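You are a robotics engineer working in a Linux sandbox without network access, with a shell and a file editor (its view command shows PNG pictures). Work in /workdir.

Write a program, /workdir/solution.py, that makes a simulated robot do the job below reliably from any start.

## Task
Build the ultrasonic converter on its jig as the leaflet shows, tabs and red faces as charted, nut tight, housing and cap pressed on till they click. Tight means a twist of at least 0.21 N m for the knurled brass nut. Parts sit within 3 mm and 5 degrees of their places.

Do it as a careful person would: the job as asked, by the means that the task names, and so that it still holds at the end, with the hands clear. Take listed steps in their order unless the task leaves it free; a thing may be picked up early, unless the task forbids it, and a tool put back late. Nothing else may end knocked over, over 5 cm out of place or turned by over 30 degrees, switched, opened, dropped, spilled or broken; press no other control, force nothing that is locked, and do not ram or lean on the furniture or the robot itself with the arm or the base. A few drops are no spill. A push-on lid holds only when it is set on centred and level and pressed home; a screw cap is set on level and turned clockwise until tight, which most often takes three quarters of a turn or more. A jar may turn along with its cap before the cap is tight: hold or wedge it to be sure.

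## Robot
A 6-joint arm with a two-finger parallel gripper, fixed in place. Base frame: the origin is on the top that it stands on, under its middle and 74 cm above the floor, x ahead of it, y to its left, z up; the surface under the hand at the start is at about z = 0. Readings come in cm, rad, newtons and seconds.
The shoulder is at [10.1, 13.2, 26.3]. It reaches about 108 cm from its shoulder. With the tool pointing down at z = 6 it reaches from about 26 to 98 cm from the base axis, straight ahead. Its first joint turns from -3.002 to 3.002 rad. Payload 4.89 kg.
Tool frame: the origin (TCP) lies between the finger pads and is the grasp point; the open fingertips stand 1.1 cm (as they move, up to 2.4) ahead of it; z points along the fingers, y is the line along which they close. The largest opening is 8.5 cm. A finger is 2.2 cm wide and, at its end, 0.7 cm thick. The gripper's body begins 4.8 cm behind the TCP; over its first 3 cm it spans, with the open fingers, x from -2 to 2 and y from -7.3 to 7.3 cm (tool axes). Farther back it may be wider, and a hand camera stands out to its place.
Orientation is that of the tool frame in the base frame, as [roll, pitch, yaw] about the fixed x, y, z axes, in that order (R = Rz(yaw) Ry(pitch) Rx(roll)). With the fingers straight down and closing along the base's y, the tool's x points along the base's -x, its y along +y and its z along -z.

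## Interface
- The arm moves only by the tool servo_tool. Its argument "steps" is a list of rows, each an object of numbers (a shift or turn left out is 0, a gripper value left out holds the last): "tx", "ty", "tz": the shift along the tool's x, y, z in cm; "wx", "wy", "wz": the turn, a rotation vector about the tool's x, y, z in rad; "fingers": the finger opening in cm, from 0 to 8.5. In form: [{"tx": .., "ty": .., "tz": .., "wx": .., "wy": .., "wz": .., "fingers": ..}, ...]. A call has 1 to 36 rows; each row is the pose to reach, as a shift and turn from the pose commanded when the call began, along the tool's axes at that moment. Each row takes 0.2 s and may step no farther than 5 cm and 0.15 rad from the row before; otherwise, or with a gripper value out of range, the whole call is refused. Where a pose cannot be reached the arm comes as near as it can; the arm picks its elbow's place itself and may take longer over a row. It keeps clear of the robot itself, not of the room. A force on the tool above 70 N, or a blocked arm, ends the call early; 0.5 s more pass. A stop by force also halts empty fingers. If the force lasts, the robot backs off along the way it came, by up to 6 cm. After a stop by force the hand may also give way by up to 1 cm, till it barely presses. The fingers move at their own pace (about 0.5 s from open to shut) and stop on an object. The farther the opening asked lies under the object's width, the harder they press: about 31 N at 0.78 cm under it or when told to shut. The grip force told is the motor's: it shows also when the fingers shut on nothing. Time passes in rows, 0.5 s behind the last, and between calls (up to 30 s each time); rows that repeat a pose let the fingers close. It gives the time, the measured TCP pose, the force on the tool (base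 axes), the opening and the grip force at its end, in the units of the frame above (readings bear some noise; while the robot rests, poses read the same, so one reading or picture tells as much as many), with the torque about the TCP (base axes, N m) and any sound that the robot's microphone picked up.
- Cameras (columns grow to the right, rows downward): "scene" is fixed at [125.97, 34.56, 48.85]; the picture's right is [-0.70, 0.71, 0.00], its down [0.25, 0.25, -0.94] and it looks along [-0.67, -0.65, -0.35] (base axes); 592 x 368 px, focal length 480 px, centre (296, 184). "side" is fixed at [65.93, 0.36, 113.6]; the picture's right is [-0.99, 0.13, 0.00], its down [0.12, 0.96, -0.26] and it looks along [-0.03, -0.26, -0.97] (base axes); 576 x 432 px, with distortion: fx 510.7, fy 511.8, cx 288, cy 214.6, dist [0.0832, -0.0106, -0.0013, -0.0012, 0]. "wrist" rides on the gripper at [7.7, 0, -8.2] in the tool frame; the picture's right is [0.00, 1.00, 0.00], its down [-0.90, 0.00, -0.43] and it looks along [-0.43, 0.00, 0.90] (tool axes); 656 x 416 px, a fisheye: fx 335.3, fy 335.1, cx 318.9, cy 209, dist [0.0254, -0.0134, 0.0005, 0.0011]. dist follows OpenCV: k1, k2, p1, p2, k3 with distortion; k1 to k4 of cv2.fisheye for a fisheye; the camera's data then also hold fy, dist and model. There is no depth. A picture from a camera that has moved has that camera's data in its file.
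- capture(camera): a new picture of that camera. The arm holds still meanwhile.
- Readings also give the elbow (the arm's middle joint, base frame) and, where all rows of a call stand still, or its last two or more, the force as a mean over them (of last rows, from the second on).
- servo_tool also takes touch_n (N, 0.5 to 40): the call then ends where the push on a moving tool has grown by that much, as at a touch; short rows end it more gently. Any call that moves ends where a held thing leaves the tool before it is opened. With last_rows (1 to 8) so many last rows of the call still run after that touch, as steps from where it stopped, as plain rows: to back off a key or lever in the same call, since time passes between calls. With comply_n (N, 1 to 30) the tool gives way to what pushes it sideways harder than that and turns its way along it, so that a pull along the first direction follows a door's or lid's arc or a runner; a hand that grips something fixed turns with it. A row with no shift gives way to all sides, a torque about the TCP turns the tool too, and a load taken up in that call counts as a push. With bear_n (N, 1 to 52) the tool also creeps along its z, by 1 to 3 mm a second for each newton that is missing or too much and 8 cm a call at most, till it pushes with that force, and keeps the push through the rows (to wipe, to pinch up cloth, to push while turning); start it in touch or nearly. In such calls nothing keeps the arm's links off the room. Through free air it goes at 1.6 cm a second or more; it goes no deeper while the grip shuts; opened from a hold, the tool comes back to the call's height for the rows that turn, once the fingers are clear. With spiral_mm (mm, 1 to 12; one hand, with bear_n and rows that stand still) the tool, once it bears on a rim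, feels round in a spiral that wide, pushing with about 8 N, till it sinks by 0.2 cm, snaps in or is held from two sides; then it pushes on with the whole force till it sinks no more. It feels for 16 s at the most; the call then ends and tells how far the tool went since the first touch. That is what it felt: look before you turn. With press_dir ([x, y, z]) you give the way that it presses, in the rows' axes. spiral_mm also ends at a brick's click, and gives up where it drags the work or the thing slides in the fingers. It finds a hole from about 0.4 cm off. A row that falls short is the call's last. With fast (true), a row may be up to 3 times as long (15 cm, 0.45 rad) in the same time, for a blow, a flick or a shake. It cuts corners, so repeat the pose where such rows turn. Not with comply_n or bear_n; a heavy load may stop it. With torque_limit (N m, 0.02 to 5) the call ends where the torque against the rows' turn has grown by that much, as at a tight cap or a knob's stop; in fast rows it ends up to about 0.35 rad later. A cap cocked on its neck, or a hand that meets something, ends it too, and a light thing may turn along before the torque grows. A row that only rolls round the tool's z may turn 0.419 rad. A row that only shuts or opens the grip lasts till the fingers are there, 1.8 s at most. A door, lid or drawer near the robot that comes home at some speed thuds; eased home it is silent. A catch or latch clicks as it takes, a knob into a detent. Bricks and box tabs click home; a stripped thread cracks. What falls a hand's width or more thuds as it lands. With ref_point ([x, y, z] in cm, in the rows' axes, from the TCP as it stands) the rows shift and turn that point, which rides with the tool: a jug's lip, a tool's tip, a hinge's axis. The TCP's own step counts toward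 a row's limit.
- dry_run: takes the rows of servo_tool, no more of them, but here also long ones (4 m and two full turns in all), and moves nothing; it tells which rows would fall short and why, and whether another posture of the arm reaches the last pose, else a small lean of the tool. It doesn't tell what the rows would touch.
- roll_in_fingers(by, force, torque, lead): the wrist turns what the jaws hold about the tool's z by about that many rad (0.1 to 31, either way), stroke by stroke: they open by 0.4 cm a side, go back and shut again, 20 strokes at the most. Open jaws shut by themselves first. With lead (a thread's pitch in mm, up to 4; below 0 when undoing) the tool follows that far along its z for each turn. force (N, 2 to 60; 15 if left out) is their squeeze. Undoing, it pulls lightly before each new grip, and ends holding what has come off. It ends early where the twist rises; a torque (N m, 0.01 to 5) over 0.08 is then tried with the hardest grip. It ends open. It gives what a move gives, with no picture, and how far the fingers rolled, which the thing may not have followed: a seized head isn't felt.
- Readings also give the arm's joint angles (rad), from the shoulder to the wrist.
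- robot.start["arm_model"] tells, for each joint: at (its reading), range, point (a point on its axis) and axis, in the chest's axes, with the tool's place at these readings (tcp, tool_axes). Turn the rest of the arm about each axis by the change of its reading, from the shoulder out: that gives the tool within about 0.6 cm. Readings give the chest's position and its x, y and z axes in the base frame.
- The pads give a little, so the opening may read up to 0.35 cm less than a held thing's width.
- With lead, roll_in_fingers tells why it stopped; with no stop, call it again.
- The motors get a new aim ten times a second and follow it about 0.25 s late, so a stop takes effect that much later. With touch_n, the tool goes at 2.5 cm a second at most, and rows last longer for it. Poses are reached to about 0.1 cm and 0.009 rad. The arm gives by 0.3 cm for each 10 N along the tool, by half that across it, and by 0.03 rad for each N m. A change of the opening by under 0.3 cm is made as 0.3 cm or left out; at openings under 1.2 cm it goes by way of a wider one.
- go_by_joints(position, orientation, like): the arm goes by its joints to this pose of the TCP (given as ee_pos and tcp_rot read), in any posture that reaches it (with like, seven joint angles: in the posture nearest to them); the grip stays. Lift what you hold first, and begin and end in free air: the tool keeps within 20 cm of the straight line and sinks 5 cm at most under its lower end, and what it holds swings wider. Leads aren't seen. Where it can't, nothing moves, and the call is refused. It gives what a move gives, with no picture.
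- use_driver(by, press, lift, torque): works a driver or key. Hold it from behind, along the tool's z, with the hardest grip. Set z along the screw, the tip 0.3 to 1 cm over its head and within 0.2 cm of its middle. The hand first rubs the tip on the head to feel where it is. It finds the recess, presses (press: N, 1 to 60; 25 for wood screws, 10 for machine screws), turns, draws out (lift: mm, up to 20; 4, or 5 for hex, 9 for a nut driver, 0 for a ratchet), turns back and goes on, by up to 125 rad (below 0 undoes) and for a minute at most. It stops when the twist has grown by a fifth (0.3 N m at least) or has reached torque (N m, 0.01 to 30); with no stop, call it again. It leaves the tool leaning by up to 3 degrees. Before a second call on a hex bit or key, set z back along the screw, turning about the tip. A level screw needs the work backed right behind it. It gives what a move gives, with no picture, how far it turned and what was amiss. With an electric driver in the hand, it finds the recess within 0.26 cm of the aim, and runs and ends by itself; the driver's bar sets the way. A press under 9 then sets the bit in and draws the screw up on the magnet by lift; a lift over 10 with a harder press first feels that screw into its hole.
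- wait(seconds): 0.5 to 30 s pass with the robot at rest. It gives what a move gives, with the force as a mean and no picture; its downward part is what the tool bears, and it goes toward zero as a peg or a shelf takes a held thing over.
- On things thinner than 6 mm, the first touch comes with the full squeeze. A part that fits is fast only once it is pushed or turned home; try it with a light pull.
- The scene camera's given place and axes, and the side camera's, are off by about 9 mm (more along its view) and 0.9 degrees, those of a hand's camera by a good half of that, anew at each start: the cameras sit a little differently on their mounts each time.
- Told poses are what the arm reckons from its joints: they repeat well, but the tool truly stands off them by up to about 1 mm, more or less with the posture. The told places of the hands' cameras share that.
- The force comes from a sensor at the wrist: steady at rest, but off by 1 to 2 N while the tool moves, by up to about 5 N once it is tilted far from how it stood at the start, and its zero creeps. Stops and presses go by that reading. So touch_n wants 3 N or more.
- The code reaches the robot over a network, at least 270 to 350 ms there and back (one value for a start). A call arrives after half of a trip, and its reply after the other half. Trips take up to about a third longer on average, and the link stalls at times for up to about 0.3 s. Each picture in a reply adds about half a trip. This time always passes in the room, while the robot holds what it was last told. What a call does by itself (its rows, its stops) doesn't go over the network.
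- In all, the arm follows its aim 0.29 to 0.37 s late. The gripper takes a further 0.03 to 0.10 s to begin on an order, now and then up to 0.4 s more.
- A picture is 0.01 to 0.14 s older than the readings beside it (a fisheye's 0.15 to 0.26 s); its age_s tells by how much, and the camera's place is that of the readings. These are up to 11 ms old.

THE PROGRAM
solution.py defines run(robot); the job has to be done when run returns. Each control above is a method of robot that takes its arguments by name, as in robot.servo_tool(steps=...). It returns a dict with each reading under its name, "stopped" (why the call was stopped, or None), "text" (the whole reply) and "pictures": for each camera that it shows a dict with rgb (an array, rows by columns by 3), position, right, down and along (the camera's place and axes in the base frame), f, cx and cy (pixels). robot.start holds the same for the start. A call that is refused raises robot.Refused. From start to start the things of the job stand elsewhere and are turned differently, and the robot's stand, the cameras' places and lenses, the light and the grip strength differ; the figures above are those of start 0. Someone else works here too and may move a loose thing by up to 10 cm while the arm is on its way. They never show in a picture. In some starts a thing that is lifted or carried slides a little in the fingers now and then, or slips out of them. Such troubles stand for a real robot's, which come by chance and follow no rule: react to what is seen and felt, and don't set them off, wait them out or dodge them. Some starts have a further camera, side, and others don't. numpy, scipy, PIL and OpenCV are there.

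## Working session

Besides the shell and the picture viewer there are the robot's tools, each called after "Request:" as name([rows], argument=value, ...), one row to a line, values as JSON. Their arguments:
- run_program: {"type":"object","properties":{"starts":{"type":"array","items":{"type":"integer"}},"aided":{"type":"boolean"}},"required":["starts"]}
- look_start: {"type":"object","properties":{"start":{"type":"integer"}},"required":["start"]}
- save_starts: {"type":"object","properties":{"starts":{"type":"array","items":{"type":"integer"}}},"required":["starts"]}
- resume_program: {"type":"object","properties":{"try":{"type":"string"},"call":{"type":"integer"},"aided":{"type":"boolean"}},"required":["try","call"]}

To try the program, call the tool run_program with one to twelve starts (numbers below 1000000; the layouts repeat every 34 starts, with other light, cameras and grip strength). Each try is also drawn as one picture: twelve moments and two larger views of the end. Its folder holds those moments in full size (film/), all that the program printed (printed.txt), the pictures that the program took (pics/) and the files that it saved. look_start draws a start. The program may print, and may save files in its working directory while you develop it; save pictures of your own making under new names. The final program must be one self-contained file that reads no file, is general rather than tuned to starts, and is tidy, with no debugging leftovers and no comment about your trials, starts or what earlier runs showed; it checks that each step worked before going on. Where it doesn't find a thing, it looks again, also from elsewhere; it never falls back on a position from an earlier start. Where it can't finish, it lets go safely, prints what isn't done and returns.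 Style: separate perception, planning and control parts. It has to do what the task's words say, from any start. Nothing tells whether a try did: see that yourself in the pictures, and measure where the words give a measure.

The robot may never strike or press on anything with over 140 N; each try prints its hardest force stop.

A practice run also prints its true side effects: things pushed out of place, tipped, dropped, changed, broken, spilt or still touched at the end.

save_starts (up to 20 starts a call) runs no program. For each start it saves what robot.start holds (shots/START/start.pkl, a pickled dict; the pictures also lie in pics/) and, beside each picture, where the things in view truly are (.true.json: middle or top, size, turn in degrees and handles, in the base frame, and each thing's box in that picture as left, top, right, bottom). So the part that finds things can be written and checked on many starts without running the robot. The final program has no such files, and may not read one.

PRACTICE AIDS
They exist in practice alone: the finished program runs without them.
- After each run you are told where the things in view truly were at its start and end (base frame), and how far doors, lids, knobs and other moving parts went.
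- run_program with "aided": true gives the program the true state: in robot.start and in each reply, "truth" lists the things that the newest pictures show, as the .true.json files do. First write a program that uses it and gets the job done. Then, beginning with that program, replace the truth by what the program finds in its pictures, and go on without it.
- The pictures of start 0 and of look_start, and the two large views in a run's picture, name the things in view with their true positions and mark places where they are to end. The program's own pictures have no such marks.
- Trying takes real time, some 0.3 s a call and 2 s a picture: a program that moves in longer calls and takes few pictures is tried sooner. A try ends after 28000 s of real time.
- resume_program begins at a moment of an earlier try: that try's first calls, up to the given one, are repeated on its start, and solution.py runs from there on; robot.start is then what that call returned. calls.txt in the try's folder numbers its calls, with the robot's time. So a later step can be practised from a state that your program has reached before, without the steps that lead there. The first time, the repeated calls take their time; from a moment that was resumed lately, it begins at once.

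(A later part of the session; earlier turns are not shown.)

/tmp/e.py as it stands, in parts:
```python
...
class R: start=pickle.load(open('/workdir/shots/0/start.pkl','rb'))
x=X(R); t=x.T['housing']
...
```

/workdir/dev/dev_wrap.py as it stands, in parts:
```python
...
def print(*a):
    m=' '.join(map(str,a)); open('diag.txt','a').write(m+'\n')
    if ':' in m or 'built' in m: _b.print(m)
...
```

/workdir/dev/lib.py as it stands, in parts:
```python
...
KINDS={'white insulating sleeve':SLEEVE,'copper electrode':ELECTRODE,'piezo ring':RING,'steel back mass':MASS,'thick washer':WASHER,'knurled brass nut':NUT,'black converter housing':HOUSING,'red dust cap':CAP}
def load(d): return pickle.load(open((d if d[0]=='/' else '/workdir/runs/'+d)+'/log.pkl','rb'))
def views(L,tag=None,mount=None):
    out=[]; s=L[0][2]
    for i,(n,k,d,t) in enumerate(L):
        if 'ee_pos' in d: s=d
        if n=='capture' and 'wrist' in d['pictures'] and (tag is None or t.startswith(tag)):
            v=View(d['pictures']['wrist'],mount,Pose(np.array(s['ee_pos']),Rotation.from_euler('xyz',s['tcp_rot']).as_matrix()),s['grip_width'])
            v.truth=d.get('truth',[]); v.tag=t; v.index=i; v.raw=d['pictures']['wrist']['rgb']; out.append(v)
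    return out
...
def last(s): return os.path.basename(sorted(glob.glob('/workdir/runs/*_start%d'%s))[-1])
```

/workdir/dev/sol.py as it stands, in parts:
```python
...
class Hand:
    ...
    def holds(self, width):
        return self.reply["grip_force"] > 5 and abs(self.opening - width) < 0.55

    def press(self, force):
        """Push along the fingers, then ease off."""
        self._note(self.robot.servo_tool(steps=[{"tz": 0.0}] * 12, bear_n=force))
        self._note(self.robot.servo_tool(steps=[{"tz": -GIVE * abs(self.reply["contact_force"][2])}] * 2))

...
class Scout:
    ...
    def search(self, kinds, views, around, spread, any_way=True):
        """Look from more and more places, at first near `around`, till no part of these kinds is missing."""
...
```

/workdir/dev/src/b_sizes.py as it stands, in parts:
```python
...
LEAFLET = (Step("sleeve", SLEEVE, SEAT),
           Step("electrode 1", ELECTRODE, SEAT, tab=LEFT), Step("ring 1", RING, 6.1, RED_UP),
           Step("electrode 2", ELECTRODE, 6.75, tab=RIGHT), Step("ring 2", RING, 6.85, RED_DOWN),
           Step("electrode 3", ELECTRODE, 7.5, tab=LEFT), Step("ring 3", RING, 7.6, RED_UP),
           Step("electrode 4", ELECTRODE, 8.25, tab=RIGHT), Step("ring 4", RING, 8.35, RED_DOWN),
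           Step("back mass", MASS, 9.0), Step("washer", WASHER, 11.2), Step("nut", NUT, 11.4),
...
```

Request:
run_program(starts=[1,2,3,4,5,6,7,8,9,10,11,12], aided=true)

```text
start 1: the program ran to its end; ended at 1453 s after 596 calls; force stops 0; side effects: none; picture: runs/016_start1/film.png
truly, at the start (base frame, cm): white insulating sleeve middle [36.8, -20.4, 3.5], turned -91.0 degrees; copper electrode middle [19.7, -53.2, 2.6], turned 56.0 degrees; piezo ring middle [31.0, -8.3, 2.3], turned -91.0 degrees; copper electrode middle [25.1, -55.9, 2.6], turned -100.0 degrees; piezo ring middle [37.0, -8.4, 2.3], turned -91.0 degrees; copper electrode middle [16.0, -62.1, 2.6], turned 83.0 degrees; piezo ring middle [36.9, -14.4, 2.3], turned -91.0 degrees; copper electrode middle [21.5, -64.8, 2.6], turned -120.0 degrees; piezo ring middle [30.9, -14.3, 2.3], turned -91.0 degrees; steel back mass middle [35.5, 3.1, 1.1], turned -129.0 degrees; thick washer middle [30.8, -20.3, 2.1], turned -91.0 degrees; knurled brass nut middle [20.9, -22.9, 0.6], turned -114.0 degrees; black converter housing middle [30.8, -80.3, 2.9], turned 6.0 degrees; red dust cap middle [35.5, -60.9, 0.8], turned 133.0 degrees; leaflet middle [55.9, -11.4, 13.3], turned -103.0 degrees; ring board middle [33.9, -14.3, 1.2], turned -91.0 degrees
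truly, at the end (base frame, cm): white insulating sleeve middle [27.5, -39.0, 7.5], turned -121.0 degrees; copper electrode middle [27.5, -39.3, 8.8], turned -90.0 degrees; piezo ring middle [27.4, -39.0, 7.9], turned -158.0 degrees; copper electrode middle [27.5, -38.8, 6.6], turned 90.0 degrees; piezo ring middle [27.5, -39.0, 8.7], turned -137.0 degrees; copper electrode middle [27.5, -39.3, 7.3], turned -91.0 degrees; piezo ring middle [27.5, -39.0, 6.4], turned -137.0 degrees; copper electrode middle [27.5, -38.8, 8.1], turned 92.0 degrees; piezo ring middle [27.5, -39.1, 7.2], turned -118.0 degrees; steel back mass middle [27.5, -39.0, 10.1], turned 163.0 degrees; thick washer middle [27.6, -39.0, 11.3], turned -112.0 degrees; knurled brass nut middle [27.5, -39.0, 12.0], turned -156.0 degrees; black converter housing middle [27.5, -39.0, 10.0], turned 91.0 degrees; red dust cap middle [27.5, -39.0, 14.8], turned 112.0 degrees; electrode board middle [20.6, -59.0, 1.2], turned -112.0 degrees; ring board middle [33.9, -14.3, 1.2], turned -91.0 degrees
The converter is built.

start 2: the program ran to its end; ended at 1001 s after 370 calls; force stops 0; side effects: cv can is still touched; picture: runs/016_start2/film.png
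truly, at the start (base frame, cm): white insulating sleeve middle [32.2, -34.4, 3.5], turned -96.0 degrees; copper electrode middle [36.5, -67.3, 2.6], turned 68.0 degrees; piezo ring middle [27.6, -21.8, 2.3], turned -96.0 degrees; copper electrode middle [42.3, -68.9, 2.6], turned -88.0 degrees; piezo ring middle [33.5, -22.5, 2.3], turned -96.0 degrees; copper electrode middle [34.7, -76.8, 2.6], turned 95.0 degrees; piezo ring middle [32.9, -28.4, 2.3], turned -96.0 degrees; copper electrode middle [40.6, -78.3, 2.6], turned -108.0 degrees; piezo ring middle [26.9, -27.7, 2.3], turned -96.0 degrees; steel back mass middle [32.5, -10.7, 1.1], turned -50.0 degrees; thick washer middle [26.2, -33.7, 2.1], turned -96.0 degrees; knurled brass nut middle [11.6, -40.0, 0.6], turned -88.0 degrees; black converter housing middle [30.4, -88.9, 2.9], turned -21.0 degrees; red dust cap middle [40.9, -86.0, 0.8], turned -23.0 degrees
truly, at the end (base frame, cm): white insulating sleeve middle [27.5, -49.0, 7.5], turned -112.0 degrees; copper electrode middle [27.6, -48.7, 6.6], turned 90.0 degrees; piezo ring middle [27.6, -48.9, 7.9], turned -152.0 degrees; copper electrode middle [27.5, -48.7, 8.1], turned 91.0 degrees; piezo ring middle [27.5, -49.0, 8.7], turned -121.0 degrees; copper electrode middle [27.5, -49.2, 8.8], turned -90.0 degrees; piezo ring middle [27.5, -48.9, 6.4], turned -141.0 degrees; copper electrode middle [27.6, -49.3, 7.3], turned -90.0 degrees; piezo ring middle [27.5, -49.0, 7.2], turned -112.0 degrees; steel back mass middle [27.5, -48.9, 10.1], turned -105.0 degrees; thick washer middle [27.5, -49.0, 11.3], turned -111.0 degrees; knurled brass nut middle [27.5, -49.0, 12.0], turned -177.0 degrees; black converter housing middle [16.8, -71.6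, 15.1], turned 45.0 degrees; red dust cap middle [40.9, -86.0, 0.8], turned -23.0 degrees; electrode board middle [38.5, -72.8, 1.2], turned -100.0 degrees; stack chart middle [58.4, -74.3, 13.3], turned -90.0 degrees
ring 4: it slipped out of the fingers
housing: it slipped out of the fingers
Stopped at the housing: there is no way to a free spot. Not done: housing, cap.

start 3: the program ran to its end; ended at 842 s after 362 calls; force stops 0; side effects: none; picture: runs/016_start3/film.png
truly, at the start (base frame, cm): white insulating sleeve middle [66.2, -28.3, 3.5], turned 169.0 degrees; copper electrode middle [32.9, -23.2, 2.6], turned -21.0 degrees; piezo ring middle [79.1, -24.7, 2.3], turned 169.0 degrees; copper electrode middle [31.5, -29.1, 2.6], turned -177.0 degrees; piezo ring middle [78.0, -30.6, 2.3], turned 169.0 degrees; copper electrode middle [23.5, -21.6, 2.6], turned 6.0 degrees; piezo ring middle [72.1, -29.4, 2.3], turned 169.0 degrees; copper electrode middle [22.1, -27.5, 2.6], turned 163.0 degrees; piezo ring middle [73.2, -23.6, 2.3], turned 169.0 degrees; steel back mass middle [90.2, -36.4, 1.1], turned -24.0 degrees; thick washer middle [67.3, -22.4, 2.1], turned 169.0 degrees; knurled brass nut middle [72.2, -41.6, 0.6], turned -67.0 degrees; black converter housing middle [10.7, -34.5, 2.9], turned 99.0 degrees; red dust cap middle [2.5, -26.3, 0.8], turned 11.0 degrees; electrode board middle [27.5, -25.4, 1.2], turned 171.0 degrees
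truly, at the end (base frame, cm): white insulating sleeve middle [51.0, -27.5, 7.5], turned -152.0 degrees; copper electrode middle [51.2, -27.5, 6.7], turned 1.0 degrees; piezo ring middle [51.0, -27.5, 8.0], turned -131.0 degrees; copper electrode middle [51.3, -27.5, 6.6], turned 1.0 degrees; piezo ring middle [78.0, -30.6, 2.3], turned 169.0 degrees; copper electrode middle [51.3, -27.6, 8.2], turned -2.0 degrees; piezo ring middle [51.0, -27.5, 6.5], turned -131.0 degrees; copper electrode middle [50.8, -27.5, 7.4], turned -180.0 degrees; piezo ring middle [51.0, -27.6, 7.3], turned -157.0 degrees; steel back mass middle [90.2, -36.4, 1.1], turned -24.0 degrees; thick washer middle [67.3, -22.4, 2.1], turned 169.0 degrees; knurled brass nut middle [72.2, -41.6, 0.6], turned -67.0 degrees; black converter housing middle [10.7, -34.5, 2.9], turned 99.0 degrees; stack chart middle [27.6, -59.7, 13.3], turned -177.0 degrees; leaflet middle [72.2, -56.9, 13.3], turned -179.0 degrees; electrode board middle [27.5, -25.4, 1.2], turned 171.0 degrees
Stopped at the electrode 4: it was not found. Not done: electrode 4, ring 4, back mass, washer, nut, housing, cap.

start 4: the program ran to its end; ended at 1161 s after 475 calls; force stops 0; side effects: none; picture: runs/016_start4/film.png
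truly, at the start (base frame, cm): white insulating sleeve middle [30.8, -35.5, 3.5], turned -86.0 degrees; copper electrode middle [30.9, -69.4, 2.6], turned 56.0 degrees; piezo ring middle [24.1, -23.9, 2.3], turned -86.0 degrees; copper electrode middle [36.3, -72.1, 2.6], turned -100.0 degrees; piezo ring middle [30.1, -23.5, 2.3], turned -86.0 degrees; copper electrode middle [27.2, -78.2, 2.6], turned 83.0 degrees; piezo ring middle [30.5, -29.5, 2.3], turned -86.0 degrees; copper electrode middle [32.6, -81.0, 2.6], turned -120.0 degrees; piezo ring middle [24.5, -29.9, 2.3], turned -86.0 degrees; steel back mass middle [39.3, -34.9, 1.1], turned 21.0 degrees; thick washer middle [24.9, -35.8, 2.1], turned -86.0 degrees; knurled brass nut middle [28.4, -10.8, 0.6], turned -134.0 degrees; black converter housing middle [13.9, -79.1, 2.9], turned -120.0 degrees; red dust cap middle [17.5, -64.5, 0.8], turned 149.0 degrees
truly, at the end (base frame, cm): white insulating sleeve middle [27.5, -53.9, 7.5], turned -180.0 degrees; copper electrode middle [27.5, -53.7, 8.1], turned 88.0 degrees; piezo ring middle [27.5, -53.9, 6.4], turned -124.0 degrees; copper electrode middle [27.5, -54.2, 7.3], turned -90.0 degrees; piezo ring middle [27.5, -53.9, 8.7], turned -113.0 degrees; copper electrode middle [27.5, -53.7, 6.6], turned 89.0 degrees; piezo ring middle [27.5, -53.9, 7.9], turned -103.0 degrees; copper electrode middle [27.5, -54.2, 8.8], turned -92.0 degrees; piezo ring middle [27.5, -53.9, 7.2], turned -37.0 degrees; steel back mass middle [27.6, -54.0, 10.1], turned -16.0 degrees; thick washer middle [27.5, -54.0, 11.3], turned -103.0 degrees; knurled brass nut middle [27.5, -54.0, 12.0], turned -177.0 degrees; black converter housing middle [9.4, -57.2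, 5.2], turned -120.0 degrees; red dust cap middle [17.5, -64.5, 0.8], turned 149.0 degrees; electrode board middle [31.7, -75.2, 1.2], turned -112.0 degrees; ring board middle [27.5, -29.7, 1.2], turned -86.0 degrees
sleeve: it does not go down the bolt
sleeve: it does not go down the bolt
Stopped at the housing: the hand can't get at it. Not done: housing, cap.

start 5: the program ran to its end; ended at 677 s after 298 calls; force stops 0; side effects: none; picture: runs/016_start5/film.png
truly, at the start (base frame, cm): white insulating sleeve middle [64.8, -32.2, 3.5], turned 150.0 degrees; copper electrode middle [30.0, -26.0, 2.6], turned -23.0 degrees; piezo ring middle [78.2, -33.0, 2.3], turned 150.0 degrees; copper electrode middle [28.4, -31.8, 2.6], turned -179.0 degrees; piezo ring middle [75.2, -38.2, 2.3], turned 150.0 degrees; copper electrode middle [20.6, -24.1, 2.6], turned 4.0 degrees; piezo ring middle [70.0, -35.2, 2.3], turned 150.0 degrees; copper electrode middle [18.9, -29.9, 2.6], turned 161.0 degrees; piezo ring middle [73.0, -30.0, 2.3], turned 150.0 degrees; steel back mass middle [92.7, -20.9, 1.1], turned 3.0 degrees; thick washer middle [67.9, -27.0, 2.1], turned 150.0 degrees; knurled brass nut middle [92.9, -30.5, 0.6], turned 34.0 degrees; black converter housing middle [30.4, -43.8, 2.9], turned 163.0 degrees; red dust cap middle [39.7, -32.6, 0.8], turned -26.0 degrees; stack chart middle [27.9, -60.3, 13.3], turned 179.0 degrees; electrode board middle [24.5, -28.0, 1.2], turned 169.0 degrees
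truly, at the end (base frame, cm): white insulating sleeve middle [50.9, -27.5, 7.5], turned -152.0 degrees; copper electrode middle [51.2, -27.5, 8.2], turned 0.0 degrees; piezo ring middle [50.9, -27.5, 8.0], turned -136.0 degrees; copper electrode middle [50.7, -27.5, 7.4], turned -180.0 degrees; piezo ring middle [75.2, -38.2, 2.3], turned 150.0 degrees; copper electrode middle [51.3, -27.5, 6.6], turned 2.0 degrees; piezo ring middle [50.9, -27.5, 6.5], turned -135.0 degrees; copper electrode middle [51.2, -27.5, 6.7], turned 2.0 degrees; piezo ring middle [50.9, -27.5, 7.3], turned 179.0 degrees; steel back mass middle [92.7, -20.9, 1.1], turned 3.0 degrees; thick washer middle [67.9, -27.0, 2.1], turned 150.0 degrees; knurled brass nut middle [92.9, -30.5, 0.6], turned 34.0 degrees; black converter housing middle [30.4, -43.8, 2.9], turned 163.0 degrees; red dust cap middle [39.7, -32.6, 0.8], turned -26.0 degrees; ring board middle [71.5, -32.6, 1.2], turned 150.0 degrees; leaflet middle [75.3, -55.9, 13.3], turned 180.0 degrees
Stopped at the electrode 4: it was not found. Not done: electrode 4, ring 4, back mass, washer, nut, housing, cap.

start 6: the program ran to its end; ended at 1403 s after 579 calls; force stops 0; side effects: none; picture: runs/016_start6/film.png
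truly, at the start (base frame, cm): white insulating sleeve middle [27.7, -30.2, 3.5], turned -101.0 degrees; copper electrode middle [25.9, -69.7, 2.6], turned 81.0 degrees; piezo ring middle [24.1, -17.3, 2.3], turned -101.0 degrees; copper electrode middle [31.9, -69.9, 2.6], turned -75.0 degrees; piezo ring middle [30.0, -18.4, 2.3], turned -101.0 degrees; copper electrode middle [26.2, -79.3, 2.6], turned 108.0 degrees; piezo ring middle [28.8, -24.3, 2.3], turned -101.0 degrees; copper electrode middle [32.3, -79.5, 2.6], turned -95.0 degrees; piezo ring middle [22.9, -23.2, 2.3], turned -101.0 degrees; steel back mass middle [16.8, -49.9, 1.1], turned -141.0 degrees; thick washer middle [21.8, -29.1, 2.1], turned -101.0 degrees; knurled brass nut middle [36.5, -7.0, 0.6], turned 109.0 degrees; black converter housing middle [42.5, -81.8, 2.9], turned -121.0 degrees; red dust cap middle [9.0, -67.2, 0.8], turned 32.0 degrees
truly, at the end (base frame, cm): white insulating sleeve middle [27.5, -49.0, 7.5], turned -119.0 degrees; copper electrode middle [27.5, -48.7, 8.1], turned 91.0 degrees; piezo ring middle [27.5, -49.0, 6.4], turned -129.0 degrees; copper electrode middle [27.5, -48.8, 6.6], turned 90.0 degrees; piezo ring middle [27.5, -48.9, 7.2], turned -130.0 degrees; copper electrode middle [27.5, -49.3, 7.3], turned -91.0 degrees; piezo ring middle [27.4, -49.0, 7.9], turned -129.0 degrees; copper electrode middle [27.5, -49.2, 8.8], turned -91.0 degrees; piezo ring middle [27.5, -48.9, 8.7], turned -112.0 degrees; steel back mass middle [27.5, -49.0, 10.1], turned -137.0 degrees; thick washer middle [27.6, -49.0, 11.3], turned -113.0 degrees; knurled brass nut middle [27.5, -49.0, 12.0], turned 93.0 degrees; black converter housing middle [27.5, -49.0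, 10.0], turned 150.0 degrees; red dust cap middle [9.0, -67.2, 0.8], turned 32.0 degrees; electrode board middle [29.1, -74.6, 1.2], turned -87.0 degrees; ring board middle [25.9, -23.7, 1.2], turned -101.0 degrees
Stopped at the housing: it did not go home. Not done: housing, cap.

start 7: the program ran to its end; ended at 973 s after 386 calls; force stops 0; side effects: none; picture: runs/016_start7/film.png
truly, at the start (base frame, cm): white insulating sleeve middle [4.8, 38.3, 3.5], turned 33.0 degrees; copper electrode middle [33.8, 61.7, 2.6], turned -162.0 degrees; piezo ring middle [-2.0, 26.8, 2.3], turned 33.0 degrees; copper electrode middle [31.2, 67.1, 2.6], turned 42.0 degrees; piezo ring middle [-5.3, 31.8, 2.3], turned 33.0 degrees; copper electrode middle [42.2, 66.3, 2.6], turned -135.0 degrees; piezo ring middle [-0.2, 35.1, 2.3], turned 33.0 degrees; copper electrode middle [39.6, 71.8, 2.6], turned 22.0 degrees; piezo ring middle [3.0, 30.1, 2.3], turned 33.0 degrees; steel back mass middle [-0.3, 59.5, 1.1], turned -39.0 degrees; thick washer middle [8.1, 33.3, 2.1], turned 33.0 degrees; knurled brass nut middle [25.0, 49.9, 0.6], turned -70.0 degrees; black converter housing middle [52.2, 59.8, 2.9], turned -155.0 degrees; red dust cap middle [41.5, 85.3, 0.8], turned -88.0 degrees; leaflet middle [-24.7, 45.9, 13.3], turned 51.0 degrees; ring board middle [1.4, 32.6, 1.2], turned 33.0 degrees
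truly, at the end (base frame, cm): white insulating sleeve middle [15.2, 54.1, 7.5], turned 13.0 degrees; copper electrode middle [15.0, 53.9, 8.1], turned -134.0 degrees; piezo ring middle [15.2, 54.1, 7.9], turned -16.0 degrees; copper electrode middle [15.4, 54.2, 7.3], turned 46.0 degrees; piezo ring middle [15.1, 54.0, 8.7], turned -23.0 degrees; copper electrode middle [15.0, 53.9, 6.6], turned -134.0 degrees; piezo ring middle [15.1, 54.1, 6.4], turned 2.0 degrees; copper electrode middle [15.4, 54.3, 8.8], turned 46.0 degrees; piezo ring middle [15.2, 54.1, 7.2], turned 3.0 degrees; steel back mass middle [15.2, 54.1, 10.1], turned -57.0 degrees; thick washer middle [15.2, 54.0, 11.3], turned 21.0 degrees; knurled brass nut middle [15.2, 54.1, 12.0], turned -130.0 degrees; black converter housing middle [15.2, 54.1, 10.0], turned 60.0 degrees; red dust cap middle [15.2, 54.1, 14.8], turned 3.0 degrees; electrode board middle [36.7, 66.7, 1.2], turned 30.0 degrees; stack chart middle [12.6, 89.2, 13.3], turned 52.0 degrees
The converter is built.

start 8: the program ran to its end; ended at 674 s after 286 calls; force stops 0; side effects: none; picture: runs/016_start8/film.png
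truly, at the start (base frame, cm): white insulating sleeve middle [27.9, -37.5, 3.5], turned -71.0 degrees; copper electrode middle [12.0, -72.7, 2.6], turned 110.0 degrees; piezo ring middle [18.4, -28.1, 2.3], turned -71.0 degrees; copper electrode middle [17.3, -69.9, 2.6], turned -46.0 degrees; piezo ring middle [24.1, -26.2, 2.3], turned -71.0 degrees; copper electrode middle [16.9, -80.9, 2.6], turned 137.0 degrees; piezo ring middle [26.0, -31.9, 2.3], turned -71.0 degrees; copper electrode middle [22.3, -78.1, 2.6], turned -66.0 degrees; piezo ring middle [20.3, -33.8, 2.3], turned -71.0 degrees; steel back mass middle [35.4, -14.6, 1.1], turned 39.0 degrees; thick washer middle [22.3, -39.5, 2.1], turned -71.0 degrees; knurled brass nut middle [-1.1, -24.6, 0.6], turned 25.0 degrees; black converter housing middle [16.5, -93.1, 2.9], turned 22.0 degrees; red dust cap middle [-1.9, -84.5, 0.8], turned -136.0 degrees; electrode board middle [17.1, -75.4, 1.2], turned -58.0 degrees
truly, at the end (base frame, cm): white insulating sleeve middle [17.6, -54.0, 7.5], turned -86.0 degrees; copper electrode middle [17.5, -53.7, 8.1], turned 89.0 degrees; piezo ring middle [17.6, -54.0, 6.4], turned -40.0 degrees; copper electrode middle [17.6, -53.7, 6.6], turned 90.0 degrees; piezo ring middle [17.5, -54.0, 8.7], turned -86.0 degrees; copper electrode middle [17.6, -54.2, 8.8], turned -88.0 degrees; piezo ring middle [17.6, -53.9, 7.9], turned -85.0 degrees; copper electrode middle [17.6, -54.2, 7.3], turned -89.0 degrees; piezo ring middle [17.6, -53.9, 7.2], turned -41.0 degrees; steel back mass middle [17.6, -53.9, 10.1], turned -5.0 degrees; thick washer middle [17.5, -53.9, 11.3], turned -69.0 degrees; knurled brass nut middle [-1.1, -24.6, 0.6], turned 25.0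 degrees; black converter housing middle [16.5, -93.1, 2.9], turned 22.0 degrees; red dust cap middle [-1.9, -84.5, 0.8], turned -136.0 degrees; electrode board middle [17.1, -75.4, 1.2], turned -58.0 degrees; ring board middle [23.2, -32.8, 1.2], turned -71.0 degrees
Stopped at the nut: the hand can't get at it. Not done: nut, housing, cap.

start 9: the program ran to its end; ended at 475 s after 191 calls; force stops 0; side effects: none; picture: runs/016_start9/film.png
truly, at the start (base frame, cm): white insulating sleeve middle [27.2, -35.1, 3.5], turned -74.0 degrees; copper electrode middle [29.3, -75.8, 2.6], turned 118.0 degrees; piezo ring middle [18.0, -25.3, 2.3], turned -74.0 degrees; copper electrode middle [34.2, -72.4, 2.6], turned -38.0 degrees; piezo ring middle [23.8, -23.6, 2.3], turned -74.0 degrees; copper electrode middle [35.4, -83.3, 2.6], turned 145.0 degrees; piezo ring middle [25.5, -29.4, 2.3], turned -74.0 degrees; copper electrode middle [40.3, -79.8, 2.6], turned -58.0 degrees; piezo ring middle [19.7, -31.1, 2.3], turned -74.0 degrees; steel back mass middle [35.5, -8.1, 1.1], turned -79.0 degrees; thick washer middle [21.4, -36.8, 2.1], turned -74.0 degrees; knurled brass nut middle [36.8, -21.4, 0.6], turned 57.0 degrees; black converter housing middle [28.2, -98.9, 2.9], turned 99.0 degrees; red dust cap middle [7.9, -84.6, 0.8], turned -124.0 degrees; leaflet middle [54.0, -31.2, 13.3], turned -99.0 degrees
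truly, at the end (base frame, cm): white insulating sleeve middle [27.5, -54.0, 7.5], turned -89.0 degrees; copper electrode middle [27.5, -54.3, 7.3], turned -89.0 degrees; piezo ring middle [18.0, -25.3, 2.3], turned -74.0 degrees; copper electrode middle [34.2, -73.7, 2.5], turned -41.0 degrees; piezo ring middle [23.8, -23.6, 2.3], turned -74.0 degrees; copper electrode middle [35.4, -81.9, 2.5], turned 143.0 degrees; piezo ring middle [27.5, -54.0, 6.4], turned -44.0 degrees; copper electrode middle [27.5, -53.7, 6.6], turned 89.0 degrees; piezo ring middle [27.5, -53.9, 7.2], turned -60.0 degrees; steel back mass middle [35.5, -8.1, 1.1], turned -79.0 degrees; thick washer middle [21.4, -36.8, 2.1], turned -74.0 degrees; knurled brass nut middle [36.8, -21.4, 0.6], turned 57.0 degrees; black converter housing middle [28.2, -98.9, 2.9], turned 99.0 degrees; red dust cap middle [7.9, -84.6, 0.8], turned -124.0 degrees; electrode board middle [34.8, -77.8, 1.2], turned -50.0 degrees; ring board middle [22.6, -30.2, 1.2], turned -74.0 degrees
electrode 1: it slipped out of the fingers
Stopped at the electrode 3: the hand can't get at it. Not done: electrode 3, ring 3, electrode 4, ring 4, back mass, washer, nut, housing, cap.

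start 10: the program ran to its end; ended at 985 s after 381 calls; force stops 0; side effects: none; picture: runs/016_start10/film.png
truly, at the start (base frame, cm): white insulating sleeve middle [30.3, -33.5, 3.5], turned -99.0 degrees; copper electrode middle [26.6, -68.0, 2.6], turned 93.0 degrees; piezo ring middle [26.3, -20.7, 2.3], turned -99.0 degrees; copper electrode middle [32.5, -66.9, 2.6], turned -63.0 degrees; piezo ring middle [32.2, -21.7, 2.3], turned -99.0 degrees; copper electrode middle [28.9, -77.3, 2.6], turned 120.0 degrees; piezo ring middle [31.2, -27.6, 2.3], turned -99.0 degrees; copper electrode middle [34.9, -76.2, 2.6], turned -83.0 degrees; piezo ring middle [25.3, -26.6, 2.3], turned -99.0 degrees; steel back mass middle [46.0, -22.5, 1.1], turned -174.0 degrees; thick washer middle [24.4, -32.5, 2.1], turned -99.0 degrees; knurled brass nut middle [37.9, -13.0, 0.6], turned 42.0 degrees; black converter housing middle [5.0, -74.2, 2.9], turned 131.0 degrees; red dust cap middle [43.5, -64.5, 0.8], turned -9.0 degrees; leaflet middle [60.3, -28.2, 13.3], turned -92.0 degrees; ring board middle [28.3, -27.1, 1.2], turned -99.0 degrees
truly, at the end (base frame, cm): white insulating sleeve middle [27.5, -48.9, 7.5], turned -115.0 degrees; copper electrode middle [27.6, -49.2, 7.3], turned -89.0 degrees; piezo ring middle [27.5, -48.9, 7.9], turned -128.0 degrees; copper electrode middle [27.6, -48.7, 6.6], turned 90.0 degrees; piezo ring middle [27.5, -49.0, 8.7], turned -128.0 degrees; copper electrode middle [27.5, -48.7, 8.1], turned 90.0 degrees; piezo ring middle [27.6, -48.9, 6.4], turned -128.0 degrees; copper electrode middle [27.5, -49.2, 8.8], turned -90.0 degrees; piezo ring middle [27.5, -48.9, 7.2], turned -112.0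 degrees; steel back mass middle [27.6, -49.0, 10.1], turned 137.0 degrees; thick washer middle [27.5, -48.9, 11.3], turned -114.0 degrees; knurled brass nut middle [27.5, -49.0, 12.0], turned -16.0 degrees; black converter housing middle [27.5, -49.0, 10.0], turned -106.0 degrees; red dust cap middle [27.5, -49.0, 14.8], turned -58.0 degrees; electrode board middle [30.7, -72.1, 1.2], turned -75.0 degrees; ring board middle [28.3, -27.1, 1.2], turned -99.0 degrees
The converter is built.

start 11: the program ran to its end; ended at 1034 s after 411 calls; force stops 0; side effects: none; picture: runs/016_start11/film.png
truly, at the start (base frame, cm): white insulating sleeve middle [76.4, 25.4, 3.5], turned -112.0 degrees; copper electrode middle [45.7, 0.9, 2.6], turned 39.0 degrees; piezo ring middle [75.3, 38.8, 2.3], turned -112.0 degrees; copper electrode middle [50.1, -3.2, 2.6], turned -117.0 degrees; piezo ring middle [80.9, 36.6, 2.3], turned -112.0 degrees; copper electrode middle [39.6, -6.5, 2.6], turned 66.0 degrees; piezo ring middle [78.7, 31.0, 2.3], turned -112.0 degrees; copper electrode middle [44.0, -10.7, 2.6], turned -137.0 degrees; piezo ring middle [73.1, 33.3, 2.3], turned -112.0 degrees; steel back mass middle [72.8, 14.0, 1.1], turned -48.0 degrees; thick washer middle [70.9, 27.7, 2.1], turned -112.0 degrees; knurled brass nut middle [52.5, 34.6, 0.6], turned -100.0 degrees; black converter housing middle [34.4, -20.2, 2.9], turned -162.0 degrees; red dust cap middle [29.1, 9.3, 0.8], turned 117.0 degrees
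truly, at the end (base frame, cm): copper electrode middle [55.6, 16.8, 6.6], turned 45.0 degrees; piezo ring middle [55.5, 16.6, 6.4], turned -97.0 degrees; copper electrode middle [55.3, 16.3, 8.8], turned -137.0 degrees; piezo ring middle [55.4, 16.5, 8.7], turned -82.0 degrees; copper electrode middle [55.7, 16.8, 8.1], turned 45.0 degrees; piezo ring middle [55.4, 16.6, 7.9], turned -98.0 degrees; copper electrode middle [55.3, 16.4, 7.3], turned -135.0 degrees; piezo ring middle [55.5, 16.6, 7.2], turned -82.0 degrees; steel back mass middle [55.5, 16.6, 10.1], turned 71.0 degrees; thick washer middle [55.4, 16.6, 11.3], turned -83.0 degrees; knurled brass nut middle [55.5, 16.6, 12.0], turned -118.0 degrees; black converter housing middle [55.5, 16.6, 10.0], turned 19.0 degrees; red dust cap middle [55.5, 16.6, 14.8], turned 169.0 degrees; ring board middle [75.9, 32.1, 1.2], turned -112.0 degrees; electrode board middle [44.9, -4.9, 1.2], turned -129.0 degrees; leaflet middle [94.4, 10.0, 13.3], turned -137.0 degrees
The converter is built.

start 12: the program ran to its end; ended at 1510 s after 616 calls; force stops 0; side effects: none; picture: runs/016_start12/film.png
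truly, at the start (base frame, cm): white insulating sleeve middle [64.9, -19.0, 3.5], turned 168.0 degrees; copper electrode middle [36.4, -31.6, 2.6], turned -16.0 degrees; piezo ring middle [77.9, -15.7, 2.3], turned 168.0 degrees; copper electrode middle [35.5, -37.6, 2.6], turned -172.0 degrees; piezo ring middle [76.6, -21.5, 2.3], turned 168.0 degrees; copper electrode middle [26.8, -30.9, 2.6], turned 11.0 degrees; piezo ring middle [70.8, -20.3, 2.3], turned 168.0 degrees; copper electrode middle [25.9, -36.8, 2.6], turned 168.0 degrees; piezo ring middle [72.0, -14.4, 2.3], turned 168.0 degrees; steel back mass middle [94.4, -36.3, 1.1], turned -23.0 degrees; thick washer middle [66.1, -13.2, 2.1], turned 168.0 degrees; knurled brass nut middle [80.0, -32.0, 0.6], turned 91.0 degrees; black converter housing middle [25.3, -20.0, 2.9], turned -101.0 degrees; red dust cap middle [12.8, -28.8, 0.8], turned -128.0 degrees; stack chart middle [25.8, -56.7, 13.3], turned -176.0 degrees; electrode board middle [31.2, -34.2, 1.2], turned 176.0 degrees
truly, at the end (base frame, cm): white insulating sleeve middle [51.0, -27.5, 7.5], turned -161.0 degrees; copper electrode middle [51.3, -27.5, 6.6], turned 0.0 degrees; piezo ring middle [50.9, -27.5, 7.9], turned -157.0 degrees; copper electrode middle [50.7, -27.5, 7.3], turned 179.0 degrees; piezo ring middle [51.0, -27.4, 7.2], turned -132.0 degrees; copper electrode middle [50.7, -27.5, 8.8], turned 179.0 degrees; piezo ring middle [51.0, -27.4, 6.4], turned -131.0 degrees; copper electrode middle [51.3, -27.5, 8.1], turned 0.0 degrees; piezo ring middle [50.9, -27.4, 8.7], turned -158.0 degrees; steel back mass middle [50.9, -27.5, 10.1], turned 120.0 degrees; thick washer middle [51.0, -27.5, 11.3], turned -156.0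 degrees; knurled brass nut middle [51.0, -27.5, 12.0], turned 98.0 degrees; black converter housing middle [51.0, -27.5, 10.0], turned -135.0 degrees; red dust cap middle [12.8, -28.8, 0.8], turned -128.0 degrees; ring board middle [71.4, -17.4, 1.2], turned 168.0 degrees; electrode board middle [31.2, -34.2, 1.2], turned 176.0 degrees
back mass: it slipped out of the fingers
Stopped at the housing: it did not go home. Not done: housing, cap.
```

```bash
cd /workdir/dev; for s in 1 3 6 12; do echo == $s; cat ../runs/016_start$s/diag.txt | cut -c1-90 | awk 'NR<=34'; done
```

```text
== 1
sleeve 0.64 1.00 [-0.01 -0.01  0.  ] [0.08 0.  ]
electrode 1 0.81 0.95 [ 0.07 -0.06 -0.01] [0.07 0.29]
ring 1 0.68 1.00 [-0.11 -0.04 -0.01] [ 0.08 -0.  ]
electrode 2 0.66 0.95 [-0.03  0.08 -0.02] [ 0.09 -0.11]
ring 2 0.69 1.00 [-0.02  0.02  0.01] [0.05 0.  ]
electrode 3 0.74 0.88 [ 0.03 -0.06 -0.01] [ 0.08 -3.27]
electrode 3 0.71 0.86 [ 0.01 -0.06 -0.03] [ 0.08 -3.39]
electrode 3 0.74 0.86 [ 0.01 -0.05 -0.01] [ 0.09 -3.67]
electrode 3 0.70 0.86 [-0.06  0.03 -0.  ] [0.06 2.48]
ring 3 0.70 1.00 [ 0.04 -0.08 -0.  ] [ 0.08 -0.  ]
electrode 4 0.58 0.73 [0.08 0.03 0.01] [ 0.1  -0.55]
ring 4 0.65 1.00 [-0.04  0.06 -0.02] [ 0.04 -0.  ]
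back mass 0.76 1.00 [ 0.   -0.03 -0.22] [3.34 0.04]
back mass 0.57 1.00 [-0.03 -0.05 -0.08] [0.07 0.  ]
washer 0.84 1.00 [ 0.01  0.04 -0.02] [ 0.08 -0.  ]
nut 0.72 1.00 [-0.02 -0.01 -0.03] [ 0.1 -0. ]
housing 0.61 1.00 [-0.02 -0.05 -0.2 ] [ 0.78 -0.01]
housing 0.59 1.00 [-0.02 -0.04 -0.21] [ 0.8 -0. ]
housing 0.61 1.00 [-0.03 -0.05 -0.22] [ 0.92 -0.01]
housing 0.57 1.00 [-0.01 -0.05 -0.2 ] [ 0.5 -0. ]
housing 0.58 1.00 [-0.01 -0.04 -0.21] [ 0.49 -0.  ]
housing 0.59 1.00 [-0.   -0.05 -0.23] [ 0.53 -0.  ]
housing 0.58 1.00 [-0.01 -0.03 -0.2 ] [ 0.59 -0.  ]
housing 0.57 1.00 [-0.02 -0.03 -0.2 ] [ 0.65 -0.  ]
housing 0.56 1.00 [-0.02 -0.04 -0.22] [ 0.71 -0.  ]
housing 0.61 1.00 [-0.01 -0.06 -0.2 ] [ 0.64 -0.  ]
housing 0.60 1.00 [-0.04 -0.07 -0.2 ] [ 0.99 -0.  ]
housing 0.62 1.00 [-0.04 -0.07 -0.22] [ 1.16 -0.01]
housing 0.56 1.00 [ 0.   -0.03 -0.2 ] [ 0.32 -0.  ]
housing 0.54 1.00 [-0.01 -0.03 -0.2 ] [ 0.4 -0. ]
housing 0.58 1.00 [-0.01 -0.05 -0.22] [ 0.7 -0. ]
housing 0.60 1.00 [-0.   -0.05 -0.2 ] [ 0.53 -0.  ]
housing 0.55 1.00 [-0.01 -0.05 -0.2 ] [ 0.73 -0.  ]
housing 0.58 1.00 [-0.01 -0.06 -0.22] [ 0.78 -0.  ]
== 3
sleeve 0.60 1.00 [ 0.    0.04 -0.  ] [ 0.12 -0.  ]
electrode 1 0.79 0.88 [ 0.03  0.01 -0.02] [0.13 2.75]
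electrode 1 0.78 0.87 [ 0.02  0.   -0.01] [0.14 2.72]
electrode 1 0.80 0.87 [ 0.02  0.   -0.01] [0.15 2.8 ]
electrode 1 0.59 0.91 [0.03 0.   0.02] [0.13 3.97]
electrode 1 0.55 0.88 [0.01 0.01 0.  ] [0.17 3.7 ]
electrode 1 0.79 0.94 [ 0.04 -0.02  0.53] [14.47  0.52]
electrode 1 0.67 0.82 [-0.02 -0.02  0.03] [0.11 2.76]
electrode 1 0.68 0.82 [-0.   -0.02  0.06] [0.1  2.89]
electrode 1 0.72 0.84 [ 0.   -0.02  0.08] [0.11 2.78]
electrode 1 0.67 0.80 [-0.01  0.    0.02] [0.11 0.96]
ring 1 0.73 1.00 [-0.07 -0.05  0.02] [0.15 0.  ]
electrode 2 0.83 0.84 [-0.04 -0.04  0.01] [ 0.14 -0.22]
ring 2 0.76 1.00 [-0.05 -0.05 -0.01] [ 0.11 -0.  ]
electrode 3 0.74 0.80 [ 0.03 -0.03  0.04] [ 0.14 -0.96]
ring 3 0.79 1.00 [0.   0.02 0.02] [ 0.14 -0.  ]
Stopped at the electrode 4: it was not found. Not done: electrode 4, ring 4, back mass, wa
== 6
sleeve 0.73 1.00 [-0.02  0.01  0.  ] [ 0.05 -0.  ]
electrode 1 0.77 0.89 [-0.04  0.02 -0.02] [ 0.02 -0.03]
ring 1 0.65 1.00 [-0.01  0.1   0.  ] [0.09 0.  ]
electrode 2 0.71 0.86 [ 0.07 -0.02 -0.02] [ 0.06 -1.03]
ring 2 0.70 1.00 [-0.08  0.03  0.02] [0.07 0.  ]
electrode 3 0.72 0.85 [ 0.02 -0.05 -0.01] [0.04 0.45]
ring 3 0.69 1.00 [-0.03 -0.05  0.01] [ 0.07 -0.  ]
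electrode 4 0.76 0.89 [-0.04 -0.02  0.  ] [ 0.04 -0.48]
ring 4 0.68 1.00 [-0.08  0.05 -0.03] [0.14 0.  ]
back mass 0.62 1.00 [-0.   -0.06 -0.03] [0.07 0.  ]
washer 0.78 1.00 [ 0.07  0.07 -0.03] [ 0.04 -0.  ]
nut 0.67 1.00 [ 0.02 -0.02 -0.04] [ 0.2 -0. ]
housing 0.59 1.00 [ 0.01 -0.01 -0.2 ] [ 0.3 -0. ]
housing 0.56 1.00 [-0.  -0.  -0.2] [ 0.33 -0.  ]
housing 0.61 1.00 [ 0.02 -0.01 -0.23] [ 0.43 -0.  ]
housing 0.60 1.00 [ 0.02  0.   -0.21] [ 0.28 -0.  ]
housing 0.57 1.00 [ 0.02  0.   -0.21] [ 0.28 -0.  ]
housing 0.58 1.00 [ 0.02 -0.   -0.22] [ 0.29 -0.  ]
housing 0.59 1.00 [ 0.    0.   -0.22] [ 0.33 -0.  ]
housing 0.59 1.00 [ 0.02  0.   -0.24] [0.25 0.  ]
housing 0.63 1.00 [ 0.03  0.   -0.26] [0.35 0.  ]
housing 0.59 1.00 [ 0.   -0.01 -0.22] [ 0.43 -0.  ]
housing 0.62 1.00 [-0.03 -0.01 -0.22] [ 0.83 -0.  ]
housing 0.64 1.00 [-0.03 -0.02 -0.23] [ 0.95 -0.  ]
housing 0.58 1.00 [-0.02 -0.01 -0.2 ] [ 0.64 -0.  ]
housing 0.57 1.00 [-0.04 -0.01 -0.2 ] [ 0.7 -0. ]
housing 0.60 1.00 [-0.   -0.02 -0.23] [ 0.7 -0. ]
housing 0.54 1.00 [ 0.    0.02 -0.19] [ 0.04 -0.  ]
housing 0.57 1.00 [ 0.02  0.03 -0.21] [ 0.06 -0.  ]
housing 0.57 1.00 [ 0.04  0.02 -0.24] [0.12 0.  ]
housing 0.57 1.00 [ 0.    0.02 -0.23] [ 0.3 -0. ]
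housing 0.59 1.00 [ 0.    0.03 -0.25] [ 0.28 -0.  ]
housing 0.60 1.00 [ 0.02  0.02 -0.27] [ 0.22 -0.  ]
housing 0.59 1.00 [ 0.01  0.01 -0.21] [ 0.26 -0.  ]
== 12
sleeve 0.74 1.00 [ 0.03 -0.08  0.  ] [0.06 0.  ]
electrode 1 0.82 0.93 [ 0.02  0.03 -0.02] [ 0.11 -0.13]
ring 1 0.70 1.00 [ 0.09 -0.09  0.01] [ 0.07 -0.  ]
electrode 2 0.79 0.96 [ 0.04  0.02 -0.03] [ 0.03 -0.9 ]
ring 2 0.66 1.00 [ 0.1   0.07 -0.02] [ 0.05 -0.  ]
electrode 3 0.75 0.81 [ 0.08 -0.03 -0.01] [0.02 0.13]
ring 3 0.73 1.00 [ 0.07 -0.06  0.01] [ 0.09 -0.  ]
electrode 4 0.75 0.91 [ 0.02  0.01 -0.03] [ 0.05 -0.52]
ring 4 0.70 1.00 [0.08 0.09 0.01] [0.08 0.  ]
back mass: it slipped out of the fingers
back mass 0.63 1.00 [ 0.05 -0.02 -0.09] [ 0.14 -0.  ]
washer 0.92 1.00 [ 0.01  0.03 -0.02] [0.05 0.  ]
nut 0.69 1.00 [-0.01 -0.   -0.05] [ 0.1 -0. ]
housing 0.62 1.00 [ 0.   -0.04 -0.2 ] [0.55 0.  ]
housing 0.59 1.00 [ 0.03 -0.05 -0.19] [0.75 0.  ]
housing 0.61 1.00 [ 0.03 -0.06 -0.2 ] [0.81 0.  ]
housing 0.56 1.00 [ 0.03 -0.03 -0.19] [0.59 0.  ]
housing 0.56 1.00 [ 0.05 -0.02 -0.19] [0.71 0.  ]
housing 0.60 1.00 [ 0.03 -0.05 -0.2 ] [0.84 0.  ]
housing 0.59 1.00 [ 0.02 -0.04 -0.19] [0.53 0.  ]
housing 0.58 1.00 [ 0.02 -0.05 -0.2 ] [0.63 0.  ]
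housing 0.60 1.00 [ 0.02 -0.05 -0.22] [0.76 0.  ]
housing 0.59 1.00 [ 0.02 -0.05 -0.18] [0.59 0.  ]
housing 0.58 1.00 [ 0.03 -0.05 -0.2 ] [0.63 0.  ]
housing 0.61 1.00 [ 0.01 -0.05 -0.21] [0.63 0.  ]
housing 0.57 1.00 [ 0.02 -0.03 -0.19] [0.53 0.  ]
housing 0.58 1.00 [ 0.06 -0.03 -0.18] [0.87 0.  ]
housing 0.60 1.00 [ 0.05 -0.05 -0.19] [0.81 0.  ]
housing 0.59 1.00 [-0.01 -0.05 -0.21] [0.38 0.  ]
housing 0.58 1.00 [ 0.01 -0.06 -0.19] [0.51 0.  ]
housing 0.60 1.00 [ 0.02 -0.07 -0.2 ] [0.78 0.  ]
housing 0.62 1.00 [ 0.   -0.04 -0.2 ] [0.49 0.  ]
housing 0.57 1.00 [ 0.03 -0.04 -0.18] [0.55 0.  ]
housing 0.58 1.00 [ 0.03 -0.05 -0.19] [0.74 0.  ]
```

```bash
cd /workdir/dev; cat > calls.py <<'EOF'
from lib import *
import re
L=load(sys.argv[1] if '_' in sys.argv[1] else last(int(sys.argv[1]))); pat=sys.argv[2] if len(sys.argv)>2 else ''
lo,hi=(map(int,sys.argv[3].split('-')) if len(sys.argv)>3 else (0,9999))
for i,(n,k,d,t) in enumerate(L):
    if re.search(pat,t) and lo<=i<=hi:
        st=[s for s in LEAFLET if t.startswith(s.name+':')]
        t=re.sub(r'/straight|/look$|fetch/|look_at/|_','',t.split(':')[1])[-28:]
        if n=='capture':
            T=[x for x in d.get('truth',[]) if st and KINDS.get(x['name']) is st[0].kind]; T.sort(key=lambda x:np.linalg.norm(np.array(x['centre'])-P))
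            print(i,t,'PIC',*[(x['centre'],int(x['yaw']),x['tilt']) for x in T[:2] if np.linalg.norm(np.array(x['centre'])-P)<30]); continue
        P=np.array(d['ee_pos']); R=Rotation.from_euler('xyz',d['tcp_rot']).as_matrix()
        print(i,t,P,'t%d'%np.degrees(np.arccos(-R[2,2])),'Fz',d['contact_force'][2],'w',d['grip_width'],int(d['grip_force']),(d.get('stopped') or '')[8:50],d.get('heard') or '')
        continue
    if 'ee_pos' in d: P=np.array(d['ee_pos'])
EOF
python calls.py 3 'electrode 1' 62-140
```

```text
62 stack/threadon [ 51.06 -27.47  15.24] t1 Fz -0.1 w 3.74 17  
63 stack/threadon/feeldown [ 51.07 -27.58  14.56] t0 Fz -0.2 w 3.74 18  
64 stack/threadon [ 51.01 -27.42  11.1 ] t1 Fz 0.4 w 3.74 18  
65 stack/threadon/feeldown [ 51.01 -27.48  10.59] t1 Fz -0.1 w 3.74 17 in row 12: the force on the tool changed b 
66 tack/threadon/feeldown/shift [ 51.   -27.48  10.92] t1 Fz -0.1 w 3.74 17  
67 stack/threadon/feeldown [ 51.13 -27.52  10.89] t0 Fz -0.2 w 3.74 18  
68 stack/threadon/feeldown [ 51.14 -27.49  10.64] t1 Fz 0.6 w 3.74 17 in row 8: the force on the tool changed by 
69 tack/threadon/feeldown/shift [ 51.15 -27.5   10.95] t1 Fz -0.8 w 3.74 18  
70 stack/threadon/feeldown [ 50.9  -27.53  10.92] t1 Fz -0.2 w 3.74 17  
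71 stack/threadon/feeldown [ 50.96 -27.47  10.39] t0 Fz 0.0 w 3.74 17  
72 stack/threadon/feeldown [ 50.97 -27.49   8.4 ] t1 Fz -0.1 w 3.74 17  
73 stack PIC ([51.4, -27.6, 7.2], 2, 10) ([32.9, -23.2, 2.6], -21, 0)
74 stack/letgo/fingers [ 50.97 -27.49   8.4 ] t1 Fz 0.1 w 5.33 0  
75 riseclear/shift [ 51.01 -27.43  17.45] t1 Fz -0.6 w 5.36 0  
76 ishome PIC ([51.3, -27.5, 6.6], 2, 0) ([32.9, -23.2, 2.6], -21, 0)
77 ishome/travel [ 48.5  -27.61  17.23] t0 Fz 0.3 w 8.53 0  
78 ishome/look PIC ([51.3, -27.5, 6.6], 2, 0) ([32.9, -23.2, 2.6], -21, 0)
79 ishome/travel [ 51.17 -30.23  17.09] t0 Fz -0.3 w 8.53 0  
80 ishome/look PIC ([51.3, -27.5, 6.6], 2, 0) ([32.9, -23.2, 2.6], -21, 0)
81 ishome/travel [ 53.33 -26.37  17.18] t0 Fz -0.7 w 8.53 0  
82 ishome/look PIC ([51.3, -27.5, 6.6], 2, 0) ([32.9, -23.2, 2.6], -21, 0)
83 approach/travel [ 51.68 -27.31  19.99] t0 Fz -0.1 w 5.33 0  
84 approach/travel [ 51.11 -27.56  14.87] t0 Fz -0.3 w 5.33 0  
85 take [ 51.06 -27.61  10.44] t0 Fz 0.1 w 5.33 0  
86 take [ 51.14 -27.73   8.19] t0 Fz 0.7 w 5.33 0 in row 10: the force on the tool changed b 
87 take/shift [ 51.13 -27.73   8.38] t0 Fz -0.1 w 5.33 0  
88 take/fingers [ 51.13 -27.73   8.38] t0 Fz -0.1 w 5.33 0  
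89 take [ 51.08 -27.59  14.92] t0 Fz -0.5 w 5.33 0  
90 choose/search/travel [ 51.67 -21.58  24.16] t0 Fz -0.3 w 8.53 0  
91 choose/search/look PIC ([51.3, -27.5, 6.6], 2, 0) ([32.9, -23.2, 2.6], -21, 0)
92 choose/search/travel [ 51.57 -33.75  24.18] t0 Fz -0.4 w 8.53 0  
93 choose/search/look PIC ([51.3, -27.5, 6.6], 2, 0)
94 choose/search/travel [ 65.71 -27.45  24.19] t0 Fz 0.0 w 8.53 0  
95 choose/search/look PIC ([51.3, -27.5, 6.6], 2, 0)
96 choose/search/travel [ 43.66 -21.59  24.19] t0 Fz 0.0 w 8.53 0  
97 choose/search/look PIC ([51.3, -27.5, 6.6], 2, 0) ([32.9, -23.2, 2.6], -21, 0)
98 rch/takestock/examine/travel [ 19.73 -26.44  13.32] t0 Fz 0.2 w 8.53 0  
99 earch/takestock/examine/look PIC ([22.1, -27.5, 2.6], 163, 0) ([23.5, -21.6, 2.6], 6, 0)
100 rch/takestock/examine/travel [ 20.36 -29.86  13.23] t0 Fz -0.9 w 8.53 0  
101 earch/takestock/examine/look PIC ([22.1, -27.5, 2.6], 163, 0) ([23.5, -21.6, 2.6], 6, 0)
102 rch/takestock/examine/travel [ 19.74 -26.39  13.31] t0 Fz 0.0 w 8.53 0  
103 earch/takestock/examine/look PIC ([22.1, -27.5, 2.6], 163, 0) ([23.5, -21.6, 2.6], 6, 0)
104 choose/search/travel [ 43.71 -33.54  24.01] t0 Fz -0.1 w 8.53 0  
105 choose/search/look PIC ([51.3, -27.5, 6.6], 2, 0) ([32.9, -23.2, 2.6], -21, 0)
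106 choose/search/travel [ 57.58 -33.56  24.21] t0 Fz -0.1 w 8.53 0  
107 choose/search/look PIC ([51.3, -27.5, 6.6], 2, 0)
108 choose/search/travel [ 57.61 -21.5   24.22] t0 Fz 0.0 w 8.53 0  
109 choose/search/look PIC ([51.3, -27.5, 6.6], 2, 0)
110 rch/takestock/examine/travel [ 31.88 -22.99  13.89] t0 Fz -0.2 w 8.53 0  
111 earch/takestock/examine/look PIC ([32.9, -23.2, 2.6], -21, 0) ([23.5, -21.6, 2.6], 6, 0)
112 rch/takestock/examine/travel [ 34.5  -25.29  13.95] t0 Fz 0.2 w 8.53 0  
113 earch/takestock/examine/look PIC ([32.9, -23.2, 2.6], -21, 0) ([23.5, -21.6, 2.6], 6, 0)
114 rch/takestock/examine/travel [ 31.91 -23.24  13.95] t0 Fz 0.1 w 8.53 0  
115 earch/takestock/examine/look PIC ([32.9, -23.2, 2.6], -21, 0) ([23.5, -21.6, 2.6], 6, 0)
116 choose/search/travel [ 47.59 -33.4   24.08] t0 Fz -0.6 w 8.53 0  
117 choose/search/look PIC ([51.3, -27.5, 6.6], 2, 0) ([32.9, -23.2, 2.6], -21, 0)
118 choose/search/travel [ 47.56 -21.49  24.16] t0 Fz -0.6 w 8.53 0  
119 choose/search/look PIC ([51.3, -27.5, 6.6], 2, 0) ([32.9, -23.2, 2.6], -21, 0)
120 choose/search/travel [ 77.54 -19.26  24.1 ] t0 Fz -0.2 w 8.53 0  
121 choose/search/look PIC
122 choose/search/travel [ 49.46 -49.66  24.16] t0 Fz -0.1 w 8.53 0  
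123 choose/search/look PIC ([51.3, -27.5, 6.6], 2, 0)
124 choose/search/travel [ 59.67 -33.41  24.13] t0 Fz -0.2 w 8.53 0  
125 choose/search/look PIC ([51.3, -27.5, 6.6], 2, 0)
126 choose/search/travel [ 59.61 -21.5   24.24] t0 Fz 0.0 w 8.53 0  
127 choose/search/look PIC ([51.3, -27.5, 6.6], 2, 0)
128 choose/search/travel [ 19.51 -34.02  24.17] t0 Fz 0.1 w 8.53 0  
129 choose/search/look PIC ([22.1, -27.5, 2.6], 163, 0) ([23.5, -21.6, 2.6], 6, 0)
130 choose/search/travel [ 65.66 -47.58  24.18] t0 Fz -0.7 w 8.53 0  
131 choose/search/look PIC
132 choose/search/travel [ 43.49 -49.85  24.19] t0 Fz -0.8 w 8.53 0  
133 choose/search/look PIC ([51.3, -27.5, 6.6], 2, 0)
134 approach/travel [ 32.93 -23.22  11.02] t0 Fz -0.2 w 5.33 0  
135 approach PIC ([32.9, -23.2, 2.6], -21, 0) ([23.5, -21.6, 2.6], 6, 0)
136 take [ 32.88 -23.3    6.51] t0 Fz 0.3 w 5.33 0  
137 take [ 32.83 -23.33   4.01] t0 Fz -0.3 w 5.33 0  
138 take/fingers [ 32.82 -23.34   3.89] t0 Fz -0.1 w 3.74 17  
139 take PIC ([32.9, -23.3, 2.7], -21, 4) ([23.5, -21.6, 2.6], 6, 0)
140 take [ 32.77 -23.23  11.04] t0 Fz -0.7 w 3.74 16  
```

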